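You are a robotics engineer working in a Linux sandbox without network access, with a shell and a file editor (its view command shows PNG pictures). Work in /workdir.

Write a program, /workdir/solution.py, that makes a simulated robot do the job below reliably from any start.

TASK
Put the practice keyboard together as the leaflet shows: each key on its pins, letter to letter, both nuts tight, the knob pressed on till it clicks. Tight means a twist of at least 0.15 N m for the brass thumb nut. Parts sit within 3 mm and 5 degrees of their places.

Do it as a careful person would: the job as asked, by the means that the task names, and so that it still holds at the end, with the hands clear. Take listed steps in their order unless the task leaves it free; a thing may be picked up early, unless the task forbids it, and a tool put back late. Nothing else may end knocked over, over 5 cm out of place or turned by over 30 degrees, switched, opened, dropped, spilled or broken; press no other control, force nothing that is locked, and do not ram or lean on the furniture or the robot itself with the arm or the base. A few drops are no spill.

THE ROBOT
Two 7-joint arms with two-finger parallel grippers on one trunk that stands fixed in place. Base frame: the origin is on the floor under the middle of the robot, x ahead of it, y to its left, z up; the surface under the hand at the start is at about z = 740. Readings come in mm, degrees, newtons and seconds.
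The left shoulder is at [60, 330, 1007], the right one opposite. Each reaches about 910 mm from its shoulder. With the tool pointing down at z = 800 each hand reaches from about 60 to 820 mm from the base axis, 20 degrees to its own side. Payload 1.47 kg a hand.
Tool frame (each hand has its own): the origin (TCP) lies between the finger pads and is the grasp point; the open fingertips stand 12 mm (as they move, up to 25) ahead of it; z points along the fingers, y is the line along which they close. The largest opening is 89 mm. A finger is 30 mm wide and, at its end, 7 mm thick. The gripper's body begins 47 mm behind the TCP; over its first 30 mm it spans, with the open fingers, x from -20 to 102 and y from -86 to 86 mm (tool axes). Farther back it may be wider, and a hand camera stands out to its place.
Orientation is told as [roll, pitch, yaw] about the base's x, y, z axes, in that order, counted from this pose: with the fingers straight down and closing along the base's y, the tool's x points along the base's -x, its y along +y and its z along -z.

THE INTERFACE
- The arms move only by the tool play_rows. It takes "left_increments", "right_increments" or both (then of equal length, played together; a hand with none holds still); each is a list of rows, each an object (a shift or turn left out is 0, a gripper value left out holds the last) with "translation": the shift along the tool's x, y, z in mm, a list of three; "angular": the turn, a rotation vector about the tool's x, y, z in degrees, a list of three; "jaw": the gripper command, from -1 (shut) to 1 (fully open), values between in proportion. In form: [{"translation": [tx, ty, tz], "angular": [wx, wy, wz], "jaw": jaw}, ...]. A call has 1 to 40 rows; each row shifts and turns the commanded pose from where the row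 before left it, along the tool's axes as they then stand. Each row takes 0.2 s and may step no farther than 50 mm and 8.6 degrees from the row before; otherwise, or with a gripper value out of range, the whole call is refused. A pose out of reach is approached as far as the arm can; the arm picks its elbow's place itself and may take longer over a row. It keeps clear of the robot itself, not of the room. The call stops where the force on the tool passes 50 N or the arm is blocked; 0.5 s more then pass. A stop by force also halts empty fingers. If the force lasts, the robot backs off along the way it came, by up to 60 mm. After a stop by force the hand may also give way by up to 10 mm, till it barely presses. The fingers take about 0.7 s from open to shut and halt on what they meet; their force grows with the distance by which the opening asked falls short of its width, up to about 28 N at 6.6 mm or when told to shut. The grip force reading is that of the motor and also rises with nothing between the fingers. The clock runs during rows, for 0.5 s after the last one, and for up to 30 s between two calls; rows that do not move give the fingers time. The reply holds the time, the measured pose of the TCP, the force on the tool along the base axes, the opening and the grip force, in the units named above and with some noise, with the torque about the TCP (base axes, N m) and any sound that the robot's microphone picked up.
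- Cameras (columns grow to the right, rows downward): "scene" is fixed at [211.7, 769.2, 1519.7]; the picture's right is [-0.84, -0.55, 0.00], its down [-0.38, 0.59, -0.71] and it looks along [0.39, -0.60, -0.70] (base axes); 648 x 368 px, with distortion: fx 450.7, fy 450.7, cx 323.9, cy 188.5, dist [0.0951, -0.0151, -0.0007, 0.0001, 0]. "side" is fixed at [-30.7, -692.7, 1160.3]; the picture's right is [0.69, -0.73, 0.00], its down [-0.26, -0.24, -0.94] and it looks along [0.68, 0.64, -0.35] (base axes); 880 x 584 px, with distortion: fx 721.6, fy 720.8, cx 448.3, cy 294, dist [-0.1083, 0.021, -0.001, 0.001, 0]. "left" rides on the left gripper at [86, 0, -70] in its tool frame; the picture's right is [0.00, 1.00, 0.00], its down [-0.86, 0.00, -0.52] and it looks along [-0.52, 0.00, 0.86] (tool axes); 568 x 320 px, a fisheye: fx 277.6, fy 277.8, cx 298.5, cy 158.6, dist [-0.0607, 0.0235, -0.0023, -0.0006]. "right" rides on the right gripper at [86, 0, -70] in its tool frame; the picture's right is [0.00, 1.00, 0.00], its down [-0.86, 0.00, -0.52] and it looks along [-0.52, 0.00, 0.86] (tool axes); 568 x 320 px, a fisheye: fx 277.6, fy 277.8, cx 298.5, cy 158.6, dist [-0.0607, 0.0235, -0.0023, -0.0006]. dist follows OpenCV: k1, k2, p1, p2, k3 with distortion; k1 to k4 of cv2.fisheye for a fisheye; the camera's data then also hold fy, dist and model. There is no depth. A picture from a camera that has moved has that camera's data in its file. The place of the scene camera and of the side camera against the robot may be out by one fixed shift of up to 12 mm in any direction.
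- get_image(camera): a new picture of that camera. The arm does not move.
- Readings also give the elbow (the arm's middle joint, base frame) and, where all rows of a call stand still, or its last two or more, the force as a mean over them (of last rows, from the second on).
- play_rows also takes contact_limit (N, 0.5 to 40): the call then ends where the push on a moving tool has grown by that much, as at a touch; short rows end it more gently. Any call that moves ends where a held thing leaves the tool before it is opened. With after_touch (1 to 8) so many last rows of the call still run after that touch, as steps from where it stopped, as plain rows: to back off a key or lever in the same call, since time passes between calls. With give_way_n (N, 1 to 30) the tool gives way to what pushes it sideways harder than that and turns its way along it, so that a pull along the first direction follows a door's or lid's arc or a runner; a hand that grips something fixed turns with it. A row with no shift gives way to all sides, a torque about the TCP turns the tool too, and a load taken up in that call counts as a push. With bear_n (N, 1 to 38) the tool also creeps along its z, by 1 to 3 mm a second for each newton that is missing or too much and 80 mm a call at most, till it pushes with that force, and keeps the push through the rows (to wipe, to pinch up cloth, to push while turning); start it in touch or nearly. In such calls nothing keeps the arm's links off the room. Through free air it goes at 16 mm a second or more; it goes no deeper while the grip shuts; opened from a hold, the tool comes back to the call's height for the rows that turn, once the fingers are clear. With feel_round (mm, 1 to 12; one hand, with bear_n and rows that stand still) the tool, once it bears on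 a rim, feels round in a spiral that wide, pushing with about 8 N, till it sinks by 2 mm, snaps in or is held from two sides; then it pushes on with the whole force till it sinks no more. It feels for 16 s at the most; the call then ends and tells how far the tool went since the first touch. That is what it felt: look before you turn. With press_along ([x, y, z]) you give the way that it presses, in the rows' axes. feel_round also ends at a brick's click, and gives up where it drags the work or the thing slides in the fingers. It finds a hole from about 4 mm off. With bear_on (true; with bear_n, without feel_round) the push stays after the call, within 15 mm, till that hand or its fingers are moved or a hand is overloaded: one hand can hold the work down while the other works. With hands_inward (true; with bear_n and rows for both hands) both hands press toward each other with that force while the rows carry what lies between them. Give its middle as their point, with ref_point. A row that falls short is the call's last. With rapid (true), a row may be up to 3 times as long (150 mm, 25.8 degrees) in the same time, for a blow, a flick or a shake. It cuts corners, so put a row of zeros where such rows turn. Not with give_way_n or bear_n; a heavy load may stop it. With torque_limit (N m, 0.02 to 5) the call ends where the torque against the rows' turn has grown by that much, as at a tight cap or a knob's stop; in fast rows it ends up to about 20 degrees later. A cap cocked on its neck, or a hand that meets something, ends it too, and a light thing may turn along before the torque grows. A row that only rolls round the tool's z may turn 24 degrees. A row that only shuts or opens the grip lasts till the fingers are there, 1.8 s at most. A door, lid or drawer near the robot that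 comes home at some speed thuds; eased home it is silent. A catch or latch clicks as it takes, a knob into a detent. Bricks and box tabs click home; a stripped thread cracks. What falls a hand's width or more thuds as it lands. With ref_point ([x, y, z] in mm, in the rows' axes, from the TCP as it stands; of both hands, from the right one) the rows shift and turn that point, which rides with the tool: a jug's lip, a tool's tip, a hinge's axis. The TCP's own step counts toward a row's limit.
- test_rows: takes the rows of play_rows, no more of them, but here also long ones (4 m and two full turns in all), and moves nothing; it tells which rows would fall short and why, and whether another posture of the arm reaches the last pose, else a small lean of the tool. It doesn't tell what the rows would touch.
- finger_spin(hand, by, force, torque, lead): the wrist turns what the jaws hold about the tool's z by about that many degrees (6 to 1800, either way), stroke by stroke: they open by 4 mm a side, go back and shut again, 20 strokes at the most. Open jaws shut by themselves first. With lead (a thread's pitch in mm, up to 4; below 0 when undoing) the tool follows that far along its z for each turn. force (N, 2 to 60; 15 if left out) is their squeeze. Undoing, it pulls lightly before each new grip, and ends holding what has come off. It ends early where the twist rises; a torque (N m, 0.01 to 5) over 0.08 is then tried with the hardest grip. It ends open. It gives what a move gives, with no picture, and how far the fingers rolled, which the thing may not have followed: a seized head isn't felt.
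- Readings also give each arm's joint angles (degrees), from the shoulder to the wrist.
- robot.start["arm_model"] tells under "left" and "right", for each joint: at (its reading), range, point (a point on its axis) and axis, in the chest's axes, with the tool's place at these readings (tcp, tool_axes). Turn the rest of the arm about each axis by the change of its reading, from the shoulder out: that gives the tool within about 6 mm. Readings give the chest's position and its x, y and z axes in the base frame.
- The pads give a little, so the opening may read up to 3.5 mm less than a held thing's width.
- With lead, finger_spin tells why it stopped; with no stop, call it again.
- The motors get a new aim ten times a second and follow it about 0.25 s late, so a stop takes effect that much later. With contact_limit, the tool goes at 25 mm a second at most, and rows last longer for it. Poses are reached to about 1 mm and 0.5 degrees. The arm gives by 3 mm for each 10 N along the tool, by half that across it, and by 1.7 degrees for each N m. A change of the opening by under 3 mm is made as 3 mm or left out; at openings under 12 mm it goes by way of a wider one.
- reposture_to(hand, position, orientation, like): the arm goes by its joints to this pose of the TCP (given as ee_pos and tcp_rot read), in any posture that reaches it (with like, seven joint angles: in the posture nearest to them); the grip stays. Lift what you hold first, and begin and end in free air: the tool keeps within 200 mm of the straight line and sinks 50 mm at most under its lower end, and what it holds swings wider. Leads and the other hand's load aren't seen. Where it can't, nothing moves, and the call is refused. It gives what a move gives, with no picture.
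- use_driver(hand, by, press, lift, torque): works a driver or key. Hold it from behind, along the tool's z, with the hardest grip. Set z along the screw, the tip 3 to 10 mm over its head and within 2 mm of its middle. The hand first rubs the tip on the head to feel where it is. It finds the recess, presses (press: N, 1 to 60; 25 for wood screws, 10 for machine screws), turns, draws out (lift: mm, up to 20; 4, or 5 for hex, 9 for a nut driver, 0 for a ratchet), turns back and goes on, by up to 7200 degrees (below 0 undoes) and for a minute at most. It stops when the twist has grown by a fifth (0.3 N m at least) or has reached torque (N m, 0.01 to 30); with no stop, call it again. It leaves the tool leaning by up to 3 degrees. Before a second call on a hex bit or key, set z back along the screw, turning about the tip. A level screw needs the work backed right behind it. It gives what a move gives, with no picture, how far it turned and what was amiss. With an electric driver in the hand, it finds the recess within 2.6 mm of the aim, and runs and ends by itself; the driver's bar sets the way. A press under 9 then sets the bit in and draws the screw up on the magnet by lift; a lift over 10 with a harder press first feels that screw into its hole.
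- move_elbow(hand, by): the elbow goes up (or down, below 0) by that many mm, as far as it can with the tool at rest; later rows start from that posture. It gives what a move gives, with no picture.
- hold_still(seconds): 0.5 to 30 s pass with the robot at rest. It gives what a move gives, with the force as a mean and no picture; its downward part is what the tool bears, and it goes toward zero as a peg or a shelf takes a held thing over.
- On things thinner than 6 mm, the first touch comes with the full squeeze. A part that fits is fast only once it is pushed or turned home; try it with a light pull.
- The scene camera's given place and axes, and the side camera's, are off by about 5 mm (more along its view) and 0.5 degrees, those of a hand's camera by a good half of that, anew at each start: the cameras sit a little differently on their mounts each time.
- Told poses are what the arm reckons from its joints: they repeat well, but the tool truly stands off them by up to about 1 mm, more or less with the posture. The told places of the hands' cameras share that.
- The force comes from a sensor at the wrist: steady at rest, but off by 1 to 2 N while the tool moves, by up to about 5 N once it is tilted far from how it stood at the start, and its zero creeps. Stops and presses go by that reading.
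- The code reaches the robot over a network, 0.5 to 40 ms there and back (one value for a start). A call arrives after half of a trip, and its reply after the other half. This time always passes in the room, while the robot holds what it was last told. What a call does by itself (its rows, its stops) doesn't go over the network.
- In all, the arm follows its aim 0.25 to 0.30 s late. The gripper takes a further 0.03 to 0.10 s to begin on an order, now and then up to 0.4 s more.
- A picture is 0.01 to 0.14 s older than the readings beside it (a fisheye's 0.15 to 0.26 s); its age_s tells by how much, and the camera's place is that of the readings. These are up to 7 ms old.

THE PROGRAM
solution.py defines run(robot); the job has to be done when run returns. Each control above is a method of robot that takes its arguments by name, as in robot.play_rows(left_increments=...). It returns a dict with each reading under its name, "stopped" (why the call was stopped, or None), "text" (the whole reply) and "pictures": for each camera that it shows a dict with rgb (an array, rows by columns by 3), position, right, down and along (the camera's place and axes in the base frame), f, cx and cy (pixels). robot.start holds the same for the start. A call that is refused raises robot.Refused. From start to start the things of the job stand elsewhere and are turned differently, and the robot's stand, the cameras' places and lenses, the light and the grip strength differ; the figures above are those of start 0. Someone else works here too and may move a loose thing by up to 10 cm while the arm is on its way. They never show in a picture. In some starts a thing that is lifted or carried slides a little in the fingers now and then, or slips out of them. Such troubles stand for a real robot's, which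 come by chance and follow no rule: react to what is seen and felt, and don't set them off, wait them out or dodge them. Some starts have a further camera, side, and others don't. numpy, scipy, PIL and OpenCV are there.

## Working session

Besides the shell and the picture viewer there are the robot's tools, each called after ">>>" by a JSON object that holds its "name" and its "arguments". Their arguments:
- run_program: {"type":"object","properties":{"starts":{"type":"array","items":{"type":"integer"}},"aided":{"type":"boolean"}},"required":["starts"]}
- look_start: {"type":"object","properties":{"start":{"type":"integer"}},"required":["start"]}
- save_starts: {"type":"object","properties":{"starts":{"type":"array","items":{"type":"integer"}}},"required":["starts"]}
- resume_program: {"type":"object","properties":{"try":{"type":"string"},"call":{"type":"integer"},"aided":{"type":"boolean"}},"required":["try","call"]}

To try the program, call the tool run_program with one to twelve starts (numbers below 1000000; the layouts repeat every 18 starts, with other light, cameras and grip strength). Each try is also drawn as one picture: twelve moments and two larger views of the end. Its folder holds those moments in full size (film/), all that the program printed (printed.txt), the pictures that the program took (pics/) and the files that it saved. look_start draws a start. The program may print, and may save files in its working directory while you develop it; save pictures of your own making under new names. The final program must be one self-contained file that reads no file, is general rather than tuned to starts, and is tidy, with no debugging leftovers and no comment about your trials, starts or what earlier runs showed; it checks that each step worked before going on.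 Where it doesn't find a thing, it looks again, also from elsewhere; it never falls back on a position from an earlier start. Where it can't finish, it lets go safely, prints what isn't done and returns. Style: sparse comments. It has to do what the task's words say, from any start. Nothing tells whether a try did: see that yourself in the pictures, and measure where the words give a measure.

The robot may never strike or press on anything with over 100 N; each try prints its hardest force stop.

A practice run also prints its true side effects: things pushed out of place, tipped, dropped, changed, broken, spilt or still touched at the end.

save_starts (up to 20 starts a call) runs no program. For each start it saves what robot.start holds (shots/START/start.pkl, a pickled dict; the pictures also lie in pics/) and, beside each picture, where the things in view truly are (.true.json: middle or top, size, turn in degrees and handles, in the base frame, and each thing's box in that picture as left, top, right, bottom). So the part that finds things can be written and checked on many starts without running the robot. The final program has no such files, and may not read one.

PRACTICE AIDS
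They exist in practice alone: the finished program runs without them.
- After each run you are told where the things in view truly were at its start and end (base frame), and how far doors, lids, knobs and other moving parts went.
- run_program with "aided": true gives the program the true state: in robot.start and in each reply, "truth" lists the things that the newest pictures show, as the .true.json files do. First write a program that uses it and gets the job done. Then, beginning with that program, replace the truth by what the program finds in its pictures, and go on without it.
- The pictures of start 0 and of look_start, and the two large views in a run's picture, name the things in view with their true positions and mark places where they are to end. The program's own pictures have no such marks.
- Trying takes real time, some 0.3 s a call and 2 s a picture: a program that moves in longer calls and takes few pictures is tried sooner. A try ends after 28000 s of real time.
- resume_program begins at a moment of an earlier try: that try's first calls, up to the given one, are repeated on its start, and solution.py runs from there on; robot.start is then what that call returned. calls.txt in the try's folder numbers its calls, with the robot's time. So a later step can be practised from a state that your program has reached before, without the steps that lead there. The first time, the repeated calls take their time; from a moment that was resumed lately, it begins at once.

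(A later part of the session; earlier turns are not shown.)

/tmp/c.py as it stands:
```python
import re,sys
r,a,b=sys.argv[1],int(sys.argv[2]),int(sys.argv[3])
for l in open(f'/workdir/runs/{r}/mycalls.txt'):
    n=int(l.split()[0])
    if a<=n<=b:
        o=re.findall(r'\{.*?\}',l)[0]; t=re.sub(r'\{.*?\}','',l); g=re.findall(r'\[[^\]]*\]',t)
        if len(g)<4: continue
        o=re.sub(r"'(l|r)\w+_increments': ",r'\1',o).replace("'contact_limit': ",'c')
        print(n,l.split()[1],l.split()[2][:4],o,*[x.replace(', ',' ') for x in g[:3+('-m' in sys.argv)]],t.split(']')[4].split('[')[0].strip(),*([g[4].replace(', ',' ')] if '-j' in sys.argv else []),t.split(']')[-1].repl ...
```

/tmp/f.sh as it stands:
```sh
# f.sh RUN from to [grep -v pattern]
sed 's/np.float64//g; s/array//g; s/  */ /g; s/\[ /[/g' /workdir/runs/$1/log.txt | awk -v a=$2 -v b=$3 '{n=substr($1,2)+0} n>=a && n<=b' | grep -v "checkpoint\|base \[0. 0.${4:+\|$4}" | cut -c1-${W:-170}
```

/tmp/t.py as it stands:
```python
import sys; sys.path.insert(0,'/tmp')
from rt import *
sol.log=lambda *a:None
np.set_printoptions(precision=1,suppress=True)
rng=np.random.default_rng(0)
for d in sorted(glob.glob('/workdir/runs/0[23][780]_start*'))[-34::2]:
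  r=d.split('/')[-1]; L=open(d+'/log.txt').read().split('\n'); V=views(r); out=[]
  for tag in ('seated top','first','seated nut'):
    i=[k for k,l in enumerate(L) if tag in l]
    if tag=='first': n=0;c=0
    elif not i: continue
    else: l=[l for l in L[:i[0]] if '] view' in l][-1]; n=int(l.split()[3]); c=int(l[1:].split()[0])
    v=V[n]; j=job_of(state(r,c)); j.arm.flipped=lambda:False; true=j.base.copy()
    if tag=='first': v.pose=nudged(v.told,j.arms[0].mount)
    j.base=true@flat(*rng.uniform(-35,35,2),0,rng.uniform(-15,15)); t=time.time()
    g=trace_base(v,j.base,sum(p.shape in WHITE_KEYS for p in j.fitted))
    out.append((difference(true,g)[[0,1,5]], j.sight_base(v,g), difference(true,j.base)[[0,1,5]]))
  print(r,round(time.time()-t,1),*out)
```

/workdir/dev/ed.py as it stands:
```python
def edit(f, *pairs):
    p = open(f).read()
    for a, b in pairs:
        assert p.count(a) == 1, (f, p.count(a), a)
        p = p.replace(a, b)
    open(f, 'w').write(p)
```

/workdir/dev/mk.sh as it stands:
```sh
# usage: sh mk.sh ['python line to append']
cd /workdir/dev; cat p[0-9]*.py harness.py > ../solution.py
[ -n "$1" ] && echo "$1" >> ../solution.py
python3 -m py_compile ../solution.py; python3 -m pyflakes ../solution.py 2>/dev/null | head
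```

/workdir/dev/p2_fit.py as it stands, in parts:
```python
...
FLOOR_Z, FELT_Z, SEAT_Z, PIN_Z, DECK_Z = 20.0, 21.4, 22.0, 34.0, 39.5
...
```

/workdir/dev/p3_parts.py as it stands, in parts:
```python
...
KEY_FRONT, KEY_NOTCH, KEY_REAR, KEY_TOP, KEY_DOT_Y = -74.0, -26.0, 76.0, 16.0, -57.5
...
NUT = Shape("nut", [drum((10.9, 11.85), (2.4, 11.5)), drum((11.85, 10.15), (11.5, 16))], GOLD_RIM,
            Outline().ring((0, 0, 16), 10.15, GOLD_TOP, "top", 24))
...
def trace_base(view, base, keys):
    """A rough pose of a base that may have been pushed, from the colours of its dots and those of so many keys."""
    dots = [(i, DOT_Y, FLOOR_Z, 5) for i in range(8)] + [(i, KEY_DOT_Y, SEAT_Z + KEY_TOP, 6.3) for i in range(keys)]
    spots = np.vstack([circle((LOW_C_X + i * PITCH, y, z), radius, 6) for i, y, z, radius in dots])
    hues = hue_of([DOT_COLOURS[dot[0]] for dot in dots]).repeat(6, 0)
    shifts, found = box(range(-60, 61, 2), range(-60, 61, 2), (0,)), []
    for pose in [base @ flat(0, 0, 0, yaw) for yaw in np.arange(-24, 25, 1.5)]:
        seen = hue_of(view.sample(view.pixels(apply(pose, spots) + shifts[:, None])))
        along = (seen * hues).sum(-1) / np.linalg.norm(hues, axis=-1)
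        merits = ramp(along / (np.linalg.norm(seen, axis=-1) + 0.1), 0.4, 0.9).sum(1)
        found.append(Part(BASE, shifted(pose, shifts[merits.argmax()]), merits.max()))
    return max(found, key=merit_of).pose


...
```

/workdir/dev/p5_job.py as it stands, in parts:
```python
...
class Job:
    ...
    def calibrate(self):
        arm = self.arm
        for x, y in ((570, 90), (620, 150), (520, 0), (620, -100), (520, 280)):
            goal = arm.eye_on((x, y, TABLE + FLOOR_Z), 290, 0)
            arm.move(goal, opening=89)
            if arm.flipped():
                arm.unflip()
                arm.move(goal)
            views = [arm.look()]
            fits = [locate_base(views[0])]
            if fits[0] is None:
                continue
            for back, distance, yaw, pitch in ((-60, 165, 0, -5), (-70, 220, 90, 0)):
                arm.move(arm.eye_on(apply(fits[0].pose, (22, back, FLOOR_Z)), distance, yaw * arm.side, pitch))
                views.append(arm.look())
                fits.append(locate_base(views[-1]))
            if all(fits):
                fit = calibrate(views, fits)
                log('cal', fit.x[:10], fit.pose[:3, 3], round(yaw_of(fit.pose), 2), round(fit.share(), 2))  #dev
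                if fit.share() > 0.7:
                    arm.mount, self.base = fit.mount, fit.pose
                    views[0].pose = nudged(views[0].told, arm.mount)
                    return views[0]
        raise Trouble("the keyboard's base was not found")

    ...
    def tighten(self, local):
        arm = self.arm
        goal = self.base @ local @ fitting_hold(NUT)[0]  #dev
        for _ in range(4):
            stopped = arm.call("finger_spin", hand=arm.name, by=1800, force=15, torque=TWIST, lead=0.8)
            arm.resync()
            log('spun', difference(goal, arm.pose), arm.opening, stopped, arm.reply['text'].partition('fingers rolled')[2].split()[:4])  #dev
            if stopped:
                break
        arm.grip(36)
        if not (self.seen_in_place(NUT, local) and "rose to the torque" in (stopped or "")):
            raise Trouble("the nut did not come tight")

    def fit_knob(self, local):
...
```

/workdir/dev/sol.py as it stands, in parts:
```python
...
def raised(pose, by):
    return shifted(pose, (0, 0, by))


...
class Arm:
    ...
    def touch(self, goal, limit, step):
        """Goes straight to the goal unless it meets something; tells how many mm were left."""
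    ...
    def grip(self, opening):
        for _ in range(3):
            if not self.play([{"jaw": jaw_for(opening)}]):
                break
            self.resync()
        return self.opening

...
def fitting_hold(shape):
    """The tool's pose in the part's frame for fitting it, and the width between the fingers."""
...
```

```bash
cd /workdir/dev; cat > /tmp/e.py <<'E'
from ed import edit
edit('p3_parts.py',
('''for i in range(8)] + [(i, KEY_DOT_Y, SEAT_Z + KEY_TOP, 6.3) for i in range(keys)]''','''for i in range(8)] + 2 * [(i, KEY_DOT_Y, SEAT_Z + KEY_TOP, 6.3) for i in range(keys)]'''))
E
PYTHONPATH=. python3 /tmp/e.py; sh mk.sh; awk 'length>120 && !/#dev/ {print FILENAME": "FNR}' p*.py; python3 /tmp/t.py | sed 's/array//g; s/  */ /g; s/[()]//g' | grep -c False; python3 /tmp/c.py 030_start146 1 2 >/dev/null; cd ../runs; grep -h spun 0{21,27,28,30}_*/log.txt | awk '{$1="";$2="";print}' | cut -c1-75 | sed 's/  */ /g' | awk '{printf "%s | ", substr($0,7,42)} NR%3==0{print ""}' | head -70
```

```text
0
[ -1.16 -0.64 -1.3 -0.78 -0.52 -59.76] 35. | [ -1.24 -1.18 0.4 -0.02 1.53 141.54] 35.6  | [ 0.4 0.15 -1.3 -0.2 0.55 -49.65] 35.6 Non | 
[ -0.12 0.45 1.6 1.21 -0.39 133.24] 35.6 t | [-0.04 0.16 -0.8 0.51 -0.09 53.93] 35.5 No | [ -0.37 -0.26 1.5 1. 0.59 -75.47] 35.5 the | 
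[ 0.3 0.2 -4.4 -0.4 -0.61 -49.61] 35.5 Non | [ 0.7 0.09 -1.2 -0.31 -0.43 -49.31] 35.5 N | [ -0.45 0.28 -0.5 -0.14 0.46 145.49] 35.5  | 
[ 0. -0.15 -4.5 0.65 -0.17 23.91] 36.0 Non | [ -0.2 -0.61 -0.9 0.47 0.2 -133.29] 36.5 t | [ 1.94 -4.54 -1.9 -0.06 0.6 -49.67] 35.6 N | 
[ 1.27 -3.69 -0.4 0.37 -0.43 134.02] 35.6  | [ 0.79 0.62 -4.6 0.23 0.69 30.06] 35.6 Non | [ -0.4 0.01 -2.9 -0.29 0.88 -143.83] 35.6  | 
[ -0.17 0.05 -4.9 0.45 0.48 -49.54] 36.0 N | [ -0.11 -0.48 -4.2 -0.22 1.09 -59.43] 36.0 | [ -0.42 -0.09 -4.4 -1.03 0.7 -149.34] 36.8 | 
[ 1.34 0.32 -3. -0.08 -0.42 -49.21] 35.7 N | [ 1.8 -0.29 -1.3 0.44 0.35 129.79] 35.7 th | [ 0.79 -0.47 -2. -0.16 0.98 -29.04] 35.6 N | 
[ 0.69 -0.37 0.3 0.74 -0.57 136.55] 35.6 t | [ 2.09 0.56 0.4 0.79 -0.25 -49.42] 36.4 No | [ 1.88 0.79 2.6 -1.04 -1.05 144.08] 35.2 t | 
[ 0.4 0.23 -1.1 -0.52 -0.06 -59.58] 35.5 N | [ -0.13 0.31 2.6 1.05 0.54 135.82] 35.1 th | [-0.41 0.62 0.6 0.24 -0.15 25.2 ] 35.1 Non | 
[ 0.03 0.94 3.6 0.34 0.79 -149.1 ] 35.1 th | [ 1.43 -0.99 -1.2 -0.61 0.4 -49.58] 35.2 N | [ 2.43 -2.27 2.9 0.96 0.88 175.42] 35.2 th | 
[ 0.2 -0.9 -1.3 -0.64 -0.6 44.89] 35.6 Non | [ 0.44 -0.31 0.9 -0.17 -1.31 -147.2 ] 35.6 | [ -0.53 -0.25 -3.4 -0.62 -0.24 -60.14] 35. | 
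[ -0.26 -0.98 -2.3 -0.22 -0.6 -59.63] 35.9 | [ 0.36 -1.1 -2.5 0.04 -0.84 -155.03] 36.3  | [ -0.08 -0.19 -2. -0.51 -0.11 -49.98] 35.9 | 
[ 0.46 -0.04 0.5 -0.56 -0.77 -59.67] 35.9  | [ 0.6 -0.01 0.7 -0.17 -1.03 -152.27] 36.3  | [ 1.02 -0.01 -2.6 0.99 0.17 18.99] 35.7 No | 
[ 0.1 -0.05 -0. 0.49 2.1 -146.69] 35.7 the | [ 0.35 -0.85 -3.8 -0.25 -0.53 10.55] 35.7  | [ -0.13 -1.02 0.2 0.57 -0.94 -163.35] 35.7 | 
[ 3.04 -1.88 -3.8 -0.61 0.11 -39.9 ] 35.7  | [ 2.74 -1.79 -1. 1.51 0.31 133.1 ] 35.7 th | [-0.29 0.43 -8.7 0.61 -0.27 5.68] 35.7 Non | 
[ 0.31 0.2 -12.8 -0.41 -1.74 153.57] 0.0 t | [ -0.17 0.18 -2.6 -0.04 -0.44 169.02] 35.7 | [ 1.15 -1.06 -0. 1.1 -0.18 -29.37] 35.6 No | 
[ 2.15 -1.56 4.2 -0.2 -1.16 135.32] 35.2 t | [ -0.18 0.23 -3. 0.6 0.06 -49.8 ] 35.6 Non | [ -0.49 0.29 0.1 -0.78 -1.33 149.5 ] 35.6  | 
[ -0.05 0.61 -2.7 0.82 0.37 -59.92] 35.6 N | [ -0.05 0.61 -0.6 -0.77 -0.45 127.18] 35.6 | [ 0.05 -0.36 -3.1 -0.18 -0.56 25.91] 35.6  | 
[ 0.58 -0.01 -2.5 0.63 -0.38 -168.89] 35.6 | [ 0.48 0.7 -3.1 -0.65 0.13 -59.99] 35.5 No | [ 0.28 0.36 0.3 0.45 1.05 133.21] 35.5 the | 
[ -0.46 0.59 -3.1 -0.92 -0.25 -50.37] 35.5 | [ -0.06 0.48 -0.2 -0.11 1.16 127.02] 35.5  | [ 0.72 -0.06 -2.5 0.35 -1.03 -29.5 ] 35.6  | 
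[ 1.22 -0.76 -0. -1.39 0.31 134.59] 35.6 t | [-0.09 -0.36 -1.8 0.13 -0.06 39.42] 35.6 N | [ 0.03 -0.18 0.1 1.06 0.95 -154.67] 35.6 t | 
[ -0.03 -0.67 -4.5 -0.54 -0.72 -20.15] 35. | [ -0.13 -1.47 -2.5 0.42 0.64 131.75] 35.5  | [-0.05 0.4 -2.5 0.03 -0.1 30.44] 35.5 None | 
[ 0.11 0.55 -2.4 0.88 1.28 -166.35] 35.5 t | [-0.71 0.49 -2. -0.09 -0.11 7.99] 35.6 Non | [ -0.49 0.53 0.3 0.18 0.92 177.19] 35.6 th | 
[ 1.6 1.57 -3.2 -0.07 -0.45 35.35] 35.6 No | [ 2.07 2.53 -1.1 0.65 0.31 35.45] 35.6 Non | [ 2.07 2.53 -1.1 0.18 0.39 -116.95] 35.6 t | 
[ 1.99 -2.9 -3. 0.53 -0.55 -59.51] 35.9 No | [ 1.95 -2.76 0.4 0.44 0.35 -59.21] 35.9 No | [ 2. -2.67 0.2 0.61 0.32 -147.51] 36.3 the | 
[-0.85 0.6 -2.8 -0.79 -0.26 50.63] 35.5 No | [ -0. 0.73 -0.8 0.86 -1.2 -152.27] 35.5 th | [ -0.97 -0.45 -1.1 -0.18 0.1 -59.7 ] 35.6  | 
[ -1.11 0.1 -0.2 0.54 -0.36 134.39] 35.6 t | [ -0.69 1.05 -7.6 0.24 -0.22 -49.46] 35.6  | [ -2.14 1.54 -14.5 0.7 0.02 139.64] 36.0 i | 
[ -0.92 -0.34 -4. 0.12 0.04 -141.77] 35.6  | [-0.38 -0.71 -2.2 -0.75 0.78 53.95] 35.7 N | [ -0.86 -0.87 0.4 -1.04 -0.15 -135.55] 35. | 
[-0.78 -0.89 -3.4 -0.42 -0.08 51.08] 35.7  | [ -0.91 -0.27 -2.5 -0.2 -1.04 -154.92] 35. | [ 1.65 -0.13 -3.4 -1.07 -0.1 44.25] 35.6 N | 
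[ 1.35 -0.41 -1.8 -0.71 -1.03 -150.25] 35. | [ 0.49 0.38 -2.7 -0.64 -0.42 19.79] 36.0 N | [ 0.83 0.8 -0.1 -0.11 -0.76 29.89] 36.8 No | 
[ 0.44 0.47 0.1 1.97 0.13 -156.3 ] 35.6 th | [ -0.41 0.39 -2.1 0.23 0.35 -39.54] 35.6 N | [ -0.86 0.62 0.3 0.1 0.76 -172.84] 35.6 No | 
[ -0.67 0.57 0.3 0.09 0.45 -165.34] 35.6 t | [-0.69 0.22 -6.5 0.88 0.03 45.06] 35.6 Non | [ -0.88 0.34 -6.2 0.17 1.59 -134.73] 35.6  | 
[ 0.08 -0.39 -2.1 -0.22 -0.47 -49.55] 36.0 | [ 1.03 -0.32 -0.8 0.62 -0.63 -49.35] 36.0  | [ 0.67 -0.54 -0.7 -1.18 -0.22 148.25] 36.4 | 
[ 0.04 -0.27 -2.7 -0.05 -0.09 -59.88] 35.6 | [ 0.4 -0.25 0.2 -0.4 0.61 128.31] 35.6 the | [ 0.32 -1.08 -1.3 0.87 -0.38 -59.9 ] 35.5  | 
[ 0.07 -0.34 1.7 0.17 -1.46 131.28] 35.5 t | [ 0.14 -0.9 -2.1 -0.41 -0.38 -50.45] 36.0  | [ 0.21 -0.37 1.8 0.58 0.5 143.05] 36.4 the | 
[ -0.98 1.32 -3.9 -0.63 0.37 -60.04] 35.6  | [ -0.59 0.18 -1.7 1.3 1.1 133.95] 35.6 the | [ 0.28 -0.74 -2.7 -1.13 0.16 36.68] 35.6 N | 
[ 0.58 -0.34 -0.3 -0.17 -1.51 -170.02] 35. | [ -0.16 0.29 -2.2 -0.6 0.76 -39.57] 35.5 N | [ -0.17 0.6 2.5 0.67 0.32 140.72] 36.4 the | 
[ 0.94 -0.44 -1.5 -0.66 0.56 -9.6 ] 35.5 N | [ 1.61 -0.48 3.3 -1.88 -0.36 -167.19] 35.2 | [ 0.29 0.2 -1.6 -0.31 0.76 44.32] 36.0 Non | 
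[-0.08 -0.36 1.9 -0.9 0.29 45.02] 36.0 Non | [ -0.32 -0.96 2.7 -0.7 -0.98 -135.17] 36.4 | [-1.08 0.27 -1.9 0.3 0.06 22.03] 35.5 None | 
[ -0.92 0.01 1.7 0.02 0.32 -96.37] 35.5 th | [ 0.97 -3.83 -2.4 0.37 0.06 -50.08] 35.7 N | [ 0.89 -3.19 -1.5 -0.86 -0.99 131.22] 35.7 | 
[ 1.49 2.26 -3.8 0.09 0.59 43.97] 35.7 Non | [ 0.87 1.93 -1.5 -0.69 1.11 -153.42] 35.7  | [ -0.63 -0.43 -2.3 0.29 -0.36 -49.58] 36.0 | 
[ -0.2 -1.16 -0.4 0.01 0.23 -59.58] 36.0 N | [ -0.41 -0.38 -0.2 0.09 0.17 -145.28] 36.9 | [ -0.37 0.2 -1.4 -0.72 0.54 -20.14] 36.0 N | 
[ -0.27 0.37 1.3 -2.13 -0.11 -174.23] 36.3 | [ 0.09 0.48 -2.8 0.58 -0.46 -60.36] 35.6 N | [ 0.22 0.3 -0.5 -1.56 -0.07 128.14] 35.6 t | 
[-0.08 -0.45 -2.2 -1.08 0.29 -9.61] 35.6 N | [ 0.43 -0.17 -0.5 -1.64 -0.84 -174.39] 35. | [ -0.5 -0.29 -1.3 -0.48 0.64 -59.52] 35.6  | 
[ -0.46 -0.43 1.3 1.69 -0.23 130.08] 35.6  | [ -0.31 -0.54 -0.9 -0.2 0.03 -19.56] 36.4  | [ -0.6 0.55 3.3 1.01 -0.49 128.54] 36.4 th | 
[ 0.8 -2.08 -4.9 -0.05 0.75 -59.22] 35.5 N | [ 0.92 -1.68 -2.3 0.01 -0.97 134.38] 35.5  | [-1.26 -3.32 -6.3 -0.4 0.31 30.77] 35.5 No | 
[ -0.9 -3.13 -3.8 -0.12 -0.07 -31.13] 35.5 | [ -0.69 -1.29 -2.3 -0.43 0.73 -59.6 ] 35.5 | [ -0.35 -1.49 -0.6 1.22 -0.06 137.2 ] 35.5 | 
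[ -0.29 -0.66 -1.3 -0.34 -0.76 -19.8 ] 35. | [ 0.51 -0.89 0.2 0.82 -1.19 -174.99] 35.5  | [ 0.7 -1.48 -2.6 -0.36 -0.64 -59.33] 35.5  | 
[ 1.44 -2.6 -1.5 0.65 0.54 132.97] 35.5 th | [ 0.13 -0.85 -2.2 -0.58 -0.41 -19.99] 35.5 | [ -0.06 -0.39 -0.9 0.7 -1.14 -170.28] 35.5 | 
[ 0.29 -0.52 -3.5 -0.58 -0.41 -19.53] 35.6 | [ 0.19 -0.02 -0.8 0.78 0.22 133.77] 35.6 t | [-0.3 -0.48 -1.8 0.37 -0.21 30.17] 35.6 No | 
[ -0.25 -0.26 -0.5 -0.44 0.05 -155.83] 36. | [ 0.79 -1. -2.7 0.14 0.04 -59.92] 35.7 Non | [ 1.19 -1.12 1.1 -0.5 -0.45 127.38] 35.7 t | 
[ 0.68 0.8 -3.8 0.8 -0.49 35.6 ] 35.7 None | [ 0.48 1.17 0.1 1.23 1.16 -168.99] 35.7 th | [ -0.77 -0.15 -1.8 -0.97 0.19 -59.25] 35.6 | 
[ -0.78 -0.37 0.9 0.35 0.82 133.55] 35.6 t | [ 1.16 -1.19 -1.5 -0.1 0.01 -9.33] 36.0 No | [ 1.07 -1.14 0.9 -0.13 -0.39 -8.83] 36.0 N | 
[ 0.96 -0.73 0.9 0.29 0.04 140.77] 36.4 th | [ -0.52 0.4 -2.1 -0.54 0.31 -59.73] 35.6 N | [ -0.11 -0.3 0.7 0.27 0.29 131.97] 35.6 th | 
[ 0.57 -0.77 -2.3 -0.76 0.11 29.26] 35.6 N | [ 0.42 -0.51 0.3 -0.8 -0.44 -138.04] 35.6  | [ 1.48 -1.13 -1.7 -0.55 -0.21 -19.17] 35.6 | 
[ 2.88 -1.93 -0.4 0.03 0.4 135.93] 35.6 th | [ 0.07 -0.21 -2.3 -0.86 0.09 29.8 ] 35.6 N | [ -0.25 -0.2 -0.4 -1.17 -0.67 -143.19] 35. | 
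[ 0.44 -0.19 -4.4 -0.12 0.08 23.1 ] 36.0 N | [-0.56 -0.38 -2.7 -0.2 -0.04 24.1 ] 35.5 N | [ -0.05 0.11 -2.5 -0.19 0.26 -160.3 ] 35.5 | 
[-0.04 -0.72 -3.3 -0.68 -0.21 35.07] 35.5  | [ 0.47 0.14 -1.6 -0.58 -0.2 -170.43] 35.5  | [ -0.5 -0.6 -2.1 -0.53 -0.3 -59.25] 35.7 N | 
[ -0.41 -0.65 1.2 0.6 0.44 134.66] 35.7 th | [-0.11 0.85 0.1 0.02 0.2 -9.25] 35.4 None  | [ 0.08 0.97 2.5 1.67 -0.2 156.85] 35.4 the | 
[-0.32 -0.81 -2.5 -0.3 0.87 38.59] 35.5 No | [ -1.19 -1.04 -0.2 -0.28 0.47 -146.11] 35. | [ 0.41 0.39 -2.1 0.74 0.12 50.57] 35.5 Non | 
[ 0.7 0.1 0.1 0.4 0.94 -158.83] 35.5 the t | [ 1.52 -2.9 0.9 0.16 -0.57 -59.29] 35.1 No | [ 0.69 -2.54 3.4 -0.72 -0.69 154.51] 35.1  | 
[-1.16 -0.19 -4.5 1.16 0.16 45.74] 35.6 No | [ -3.8 0.62 -12.3 -0.96 1.61 -142.45] 35.9 | [ 0.39 0.25 -3.8 -0.1 -0.01 17.16] 36.5 th | 
```

```bash
cd /workdir/dev; cat > /tmp/e.py <<'E'
from ed import edit
edit('p5_job.py',
('''        arm = self.arm
        goal = self.base @ local @ fitting_hold(NUT)[0]  #dev
''','''        """Spins a nut down till it is tight, lowering fingers that have crept up on it."""
        arm, goal = self.arm, self.base @ local @ fitting_hold(NUT)[0]
'''),
('''            if stopped:
                break
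        arm.grip(36)
''','''            if stopped:
                break
            if (creep := arm.aim[2, 3] - goal[2, 3] - 2) > 1.5:
                arm.touch(raised(arm.aim, -creep), 3, 2)
        arm.grip(36)
'''))
E
PYTHONPATH=. python3 /tmp/e.py; sh mk.sh "RESUME=('030_start124',507)"; sed -n 505,509p ../runs/030_start124/calls.txt | cut -c1-200
```

```text
505 741.7 s play_rows
506 742.4 s play_rows
507 743.5 s hold_still
508 744.5 s hold_still
509 747.2 s play_rows
```

>>> {"name": "resume_program", "arguments": {"try": "030_start124", "call": 507}}

```text
start 124: the program ran to its end; ended at 1236 s after 156 calls; force stops 0; side effects: none; picture: runs/031_start124/film.png
truly, at the start (base frame, mm): low c piano key middle [702.0, 357.0, 748.0], turned -80.0 degrees; black piano key middle [374.0, 195.0, 753.0], turned -159.0 degrees; note d piano key middle [699.0, -160.0, 748.0], turned 173.0 degrees; black piano key middle [427.0, 53.0, 753.0], turned 0.0 degrees; note e piano key middle [647.0, 478.0, 748.0], turned -6.0 degrees; note f piano key middle [554.0, -361.0, 748.0], turned 109.0 degrees; black piano key middle [701.0, -302.0, 753.0], turned 114.0 degrees; note g piano key middle [467.0, 371.0, 748.0], turned -93.0 degrees; black piano key middle [589.0, 583.0, 753.0], turned 95.0 degrees; note a piano key middle [356.0, 36.0, 748.0], turned -3.0 degrees; black piano key middle [446.0, -163.0, 753.0], turned 118.0 degrees; note b piano key middle [775.0, 511.0, 748.0], turned -163.0 degrees; high c piano key middle [695.0, 284.0, 748.0], turned -85.0 degrees; top panel middle [744.0, 83.0, 746.0], turned -85.0 degrees; brass thumb nut middle [627.0, -182.0, 748.0], turned -155.0 degrees; brass thumb nut middle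 [418.0, -260.0, 748.0], turned 151.0 degrees
truly, at the end (base frame, mm): low c piano key middle [581.0, 145.0, 770.0], turned -83.0 degrees; black piano key middle [610.0, 111.0, 775.0], turned -83.0 degrees; note d piano key middle [583.0, 122.0, 770.0], turned -83.0 degrees; black piano key middle [614.0, 70.0, 775.0], turned -83.0 degrees; note e piano key middle [587.0, 99.0, 770.0], turned -84.0 degrees; note f piano key middle [589.0, 76.0, 770.0], turned -83.0 degrees; black piano key middle [618.0, 43.0, 775.0], turned -83.0 degrees; note g piano key middle [593.0, 52.0, 770.0], turned -83.0 degrees; black piano key middle [607.0, 139.0, 775.0], turned -83.0 degrees; note a piano key middle [596.0, 29.0, 770.0], turned -83.0 degrees; black piano key middle [621.0, 16.0, 775.0], turned -83.0 degrees; note b piano key middle [598.0, 6.0, 770.0], turned -83.0 degrees; high c piano key middle [600.0, -18.0, 770.0], turned -83.0 degrees; top panel middle [651.0, 95.0, 785.0], turned -83.0 degrees; brass thumb nut middle [668.0, -40.0, 799.0], turned -165.0 degrees; brass thumb nut middle [635.0, 230.0, 799.0], turned -5.0 degrees
Setback with the top panel: no top panel was found
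The keyboard is together.
```

```bash
cd /workdir/runs; W=150 sh /tmp/f.sh 031_start124 507 600 view | head -50; cd ../dev; sh mk.sh "RESUME=('030_start124',476)"
```

```text
[507 0] TROUBLE Trouble('no top panel was found') [639.1 130.1 827. ]
[511 752] laid 14.077431015825482 50.4
[516 759] base [0.51 0.01 0.14 -0. 0. -0.31] 301 69 0 0.95 [0.06 0.09 0.03]
[525 770] guesses
[525 770] parts 3 nut[418. -261.]0.96 knob[524. 500.]0.95 nut[627. -183.]0.91 top panel[409. 144.]0.79 
[525 770] plan top panel 0 [409.28 143.66 745.22] left 8 66
[528 774] take top panel 0 0.95 0 [0.25 0.24 0.3 -0. 0. -0.07]
[533 779] gripped 0.0 50.0 [-0.09 0.26 -0.31 0.3 -0.3 0. ]
[537 784] held [-0.57 0.09 -1.23 0.09 1.5 -0.12] 133 0.76 dot 0 50.0
[537 784] base [-1.17 -0.06 -0.42 0. -0. 0.23] 143 33 0 0.9 [0.08 0.11 0.04]
[543 790] down 10.1 [0.61 0.41 -10.08 -0.1 -0.1 -0.09] [0.7 -0.1 -0.5 0.14 0.05 -0.04]
[547 794] down 10.1 [1.82 0.32 -10.05 0.1 0.1 0.01] [2. -2.1 -1.4 0.17 0.03 -0.08]
[553 800] down 0.8 [1.02 -0.35 -0.77 0.1 0. 0.05] [0.8 -0.4 -1.7 0.03 0.04 -0.04]
[558 806] base [1.32 0.37 -0.39 -0. -0. -0.2 ] 301 70 0 0.95 [0.05 0.04 0.02]
[558 806] seated top panel [0.35 -1.04 -1.29 0.24 -0.29 0.3 ] 2.9 131 0.47 dot 0
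[558 806] plan nut 0 [627.45 -182.55 749.07] right 25 39.7
[562 814] take nut 0 0.84 0.51 [-0.7 0.22 -0.18 -0. -0. 0.7 ]
[567 819] gripped 0.0 24.1 [-1.08 -0.2 -0.61 -0.2 -0.3 0. ]
[571 825] held [0.55 0.14 -0.47 -0.01 -0.01 0. ] 34 0.85 dot 0 24.1
[571 825] base [-0.93 0.94 0. 0. -0. -0.14] 0 0 77 1.0 [0.16 0.06 0.06]
[576 830] down 6.1 [-1.13 0.54 -6.09 -0.2 -0.1 0.08] [-1.5 -0.6 -0.2 0.09 -0.11 0.01]
[577 832] borne 5.692296344076567 [-2.2 -1.4 2.5 0. 0. -0.02]
[579 834] caught 5.692296344076567 [-0.5 -0.1 -1.1 -0.01 -0.03 -0.01]
[580 894] spun [-1.42 0.61 -2.6 0.89 -0.75 -59.61] 35.6 None [':', '1080.0', 'strokes:', '7']
[581 968] spun [-1.39 0.92 0.3 -1.83 -0.34 127.58] 35.6 the twist at the wrist rose to the torque asked for [':', '952.0', 'strokes:', '8']
[586 976] base [0.17 0.13 0. 0. 0. 0.05] 0 0 114 1.0 [0.19 0.05 0.05]
[586 976] seated nut [0.33 0.16 0.13 -0. 0. -0. ] 0.4 55 0.8 dot 0
[586 976] plan nut 0 [418.1 -260.76 749.06] right 1018 39.7
[586 976] fetch nut right 43 [0. 0. 27.6] (29.999999999999996, ([0., -0.])) [458. -96. 740.] 60
[590 989] take nut 0 0.83 0.5 [-0.3 0.03 -0.19 0. -0. 0.88]
[595 994] gripped 0.0 24.1 [-0.18 -0.89 -0.64 0.1 0.2 -0.02]
[598 1001] laid -0.5340653615235169 24.1
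[600 1003] plan nut 0 [458. -96. 749.2] left 32 39.7
```

>>> {"name": "resume_program", "arguments": {"try": "030_start124", "call": 476}}

```text
start 124: the program ran to its end; ended at 1184 s after 128 calls; force stops 0; side effects: none; picture: runs/032_start124/film.png
truly, at the start (base frame, mm): low c piano key middle [702.0, 357.0, 748.0], turned -80.0 degrees; black piano key middle [374.0, 195.0, 753.0], turned -159.0 degrees; note d piano key middle [699.0, -160.0, 748.0], turned 173.0 degrees; black piano key middle [427.0, 53.0, 753.0], turned 0.0 degrees; note e piano key middle [647.0, 478.0, 748.0], turned -6.0 degrees; note f piano key middle [554.0, -361.0, 748.0], turned 109.0 degrees; black piano key middle [701.0, -302.0, 753.0], turned 114.0 degrees; note g piano key middle [467.0, 371.0, 748.0], turned -93.0 degrees; black piano key middle [589.0, 583.0, 753.0], turned 95.0 degrees; note a piano key middle [356.0, 36.0, 748.0], turned -3.0 degrees; black piano key middle [446.0, -163.0, 753.0], turned 118.0 degrees; note b piano key middle [775.0, 511.0, 748.0], turned -163.0 degrees; high c piano key middle [695.0, 284.0, 748.0], turned -85.0 degrees; top panel middle [744.0, 83.0, 746.0], turned -85.0 degrees; brass thumb nut middle [627.0, -182.0, 748.0], turned -155.0 degrees; brass thumb nut middle [418.0, -260.0, 748.0], turned 151.0 degrees
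truly, at the end (base frame, mm): low c piano key middle [573.0, 148.0, 770.0], turned -90.0 degrees; black piano key middle [598.0, 111.0, 775.0], turned -90.0 degrees; note d piano key middle [573.0, 125.0, 770.0], turned -90.0 degrees; black piano key middle [598.0, 69.0, 775.0], turned -90.0 degrees; note e piano key middle [574.0, 101.0, 770.0], turned -90.0 degrees; note f piano key middle [574.0, 78.0, 770.0], turned -90.0 degrees; black piano key middle [598.0, 43.0, 775.0], turned -90.0 degrees; note g piano key middle [573.0, 54.0, 770.0], turned -90.0 degrees; black piano key middle [598.0, 139.0, 775.0], turned -90.0 degrees; note a piano key middle [574.0, 31.0, 770.0], turned -90.0 degrees; black piano key middle [599.0, 16.0, 775.0], turned -89.0 degrees; note b piano key middle [574.0, 7.0, 770.0], turned -90.0 degrees; high c piano key middle [574.0, -16.0, 770.0], turned -90.0 degrees; top panel middle [637.0, 91.0, 785.0], turned -90.0 degrees; brass thumb nut middle [638.0, -46.0, 799.0], turned -150.0 degrees; brass thumb nut middle [637.0, 226.0, 799.0], turned -147.0 degrees
The keyboard is together.
```

```bash
cd /workdir/runs; W=150 sh /tmp/f.sh 032_start124 476 520 view | head -12; grep -h spun 03[12]*/log.txt | cut -c1-150; cd ../dev; sh mk.sh
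```

```text
[476 0] plan top panel 0 [743.87 82.53 745.03] left 35 66
[479 717] take top panel 0 0.96 0 [1.06 0.54 0.03 0. 0. 0.1 ]
[484 724] gripped 0.0 50.0 [0.09 0.01 0.22 0.1 0. 0.07]
[488 729] held [-1.38 0.14 -2.64 0.09 3.49 -0.12] 135 0.8 dot 0 50.0
[488 729] base [-0.9 0.07 0.09 0. -0. 0.2 ] 152 28 0 0.94 [0.08 0.11 0.04]
[494 736] down -0.9 [-0.78 -0.06 0.83 0.09 -0.29 0.18] [0.3 -0.4 -1.4 0.05 0.04 0. ]
[499 743] base [0.74 -0.12 -0.26 -0. 0. -0.18] 302 70 0 0.95 [0.05 0.04 0.02]
[499 743] seated top panel [0.32 -0.46 -1.32 0.22 -0.31 0.2 ] 2.5 127 0.46 dot 0
[499 743] plan nut 0 [627.45 -182.55 749.07] right 25 39.7
[503 750] take nut 0 0.84 0.54 [-0.6 0.1 -0.17 -0. -0. 1.03]
[508 756] gripped 0.0 23.8 [-1.26 0.44 0.3 -0.3 0.1 0.04]
[512 761] held [0.28 0.09 -0.24 -0.01 -0.01 -0. ] 27 0.73 dot 0 23.8
[580 894] spun [ -1.42   0.61  -2.6    0.89  -0.75 -59.61] 35.6 None [':', '1080.0', 'strokes:', '7']
[581 968] spun [ -1.39   0.92   0.3   -1.83  -0.34 127.58] 35.6 the twist at the wrist rose to the torque asked for [':', '952.0', 'strokes:', '8']
[624 1109] spun [ 2.25  1.58 -1.1   0.05 -0.42 41.73] 35.6 None [':', '1120.0', 'strokes:', '7']
[625 1182] spun [   1.93    1.56    0.7     0.49   -0.39 -167.07] 35.6 the twist at the wrist rose to the torque asked for [':', '926.0', 'strokes:', 
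[521 831] spun [ -1.12  -0.35  -4.3   -0.11  -1.03 -59.72] 35.6 None [':', '1080.0', 'strokes:', '7']
[523 906] spun [ -0.96  -0.68   0.6   -0.86   0.62 136.17] 35.6 the twist at the wrist rose to the torque asked for [':', '953.0', 'strokes:', '8']
[568 1058] spun [ 0.87  0.27 -2.2  -0.22 -0.18 -8.95] 35.6 None [':', '1130.0', 'strokes:', '7']
[569 1132] spun [  1.02   0.53  -1.1    0.36   0.54 134.95] 35.6 the twist at the wrist rose to the torque asked for [':', '916.0', 'strokes:', '8']
```

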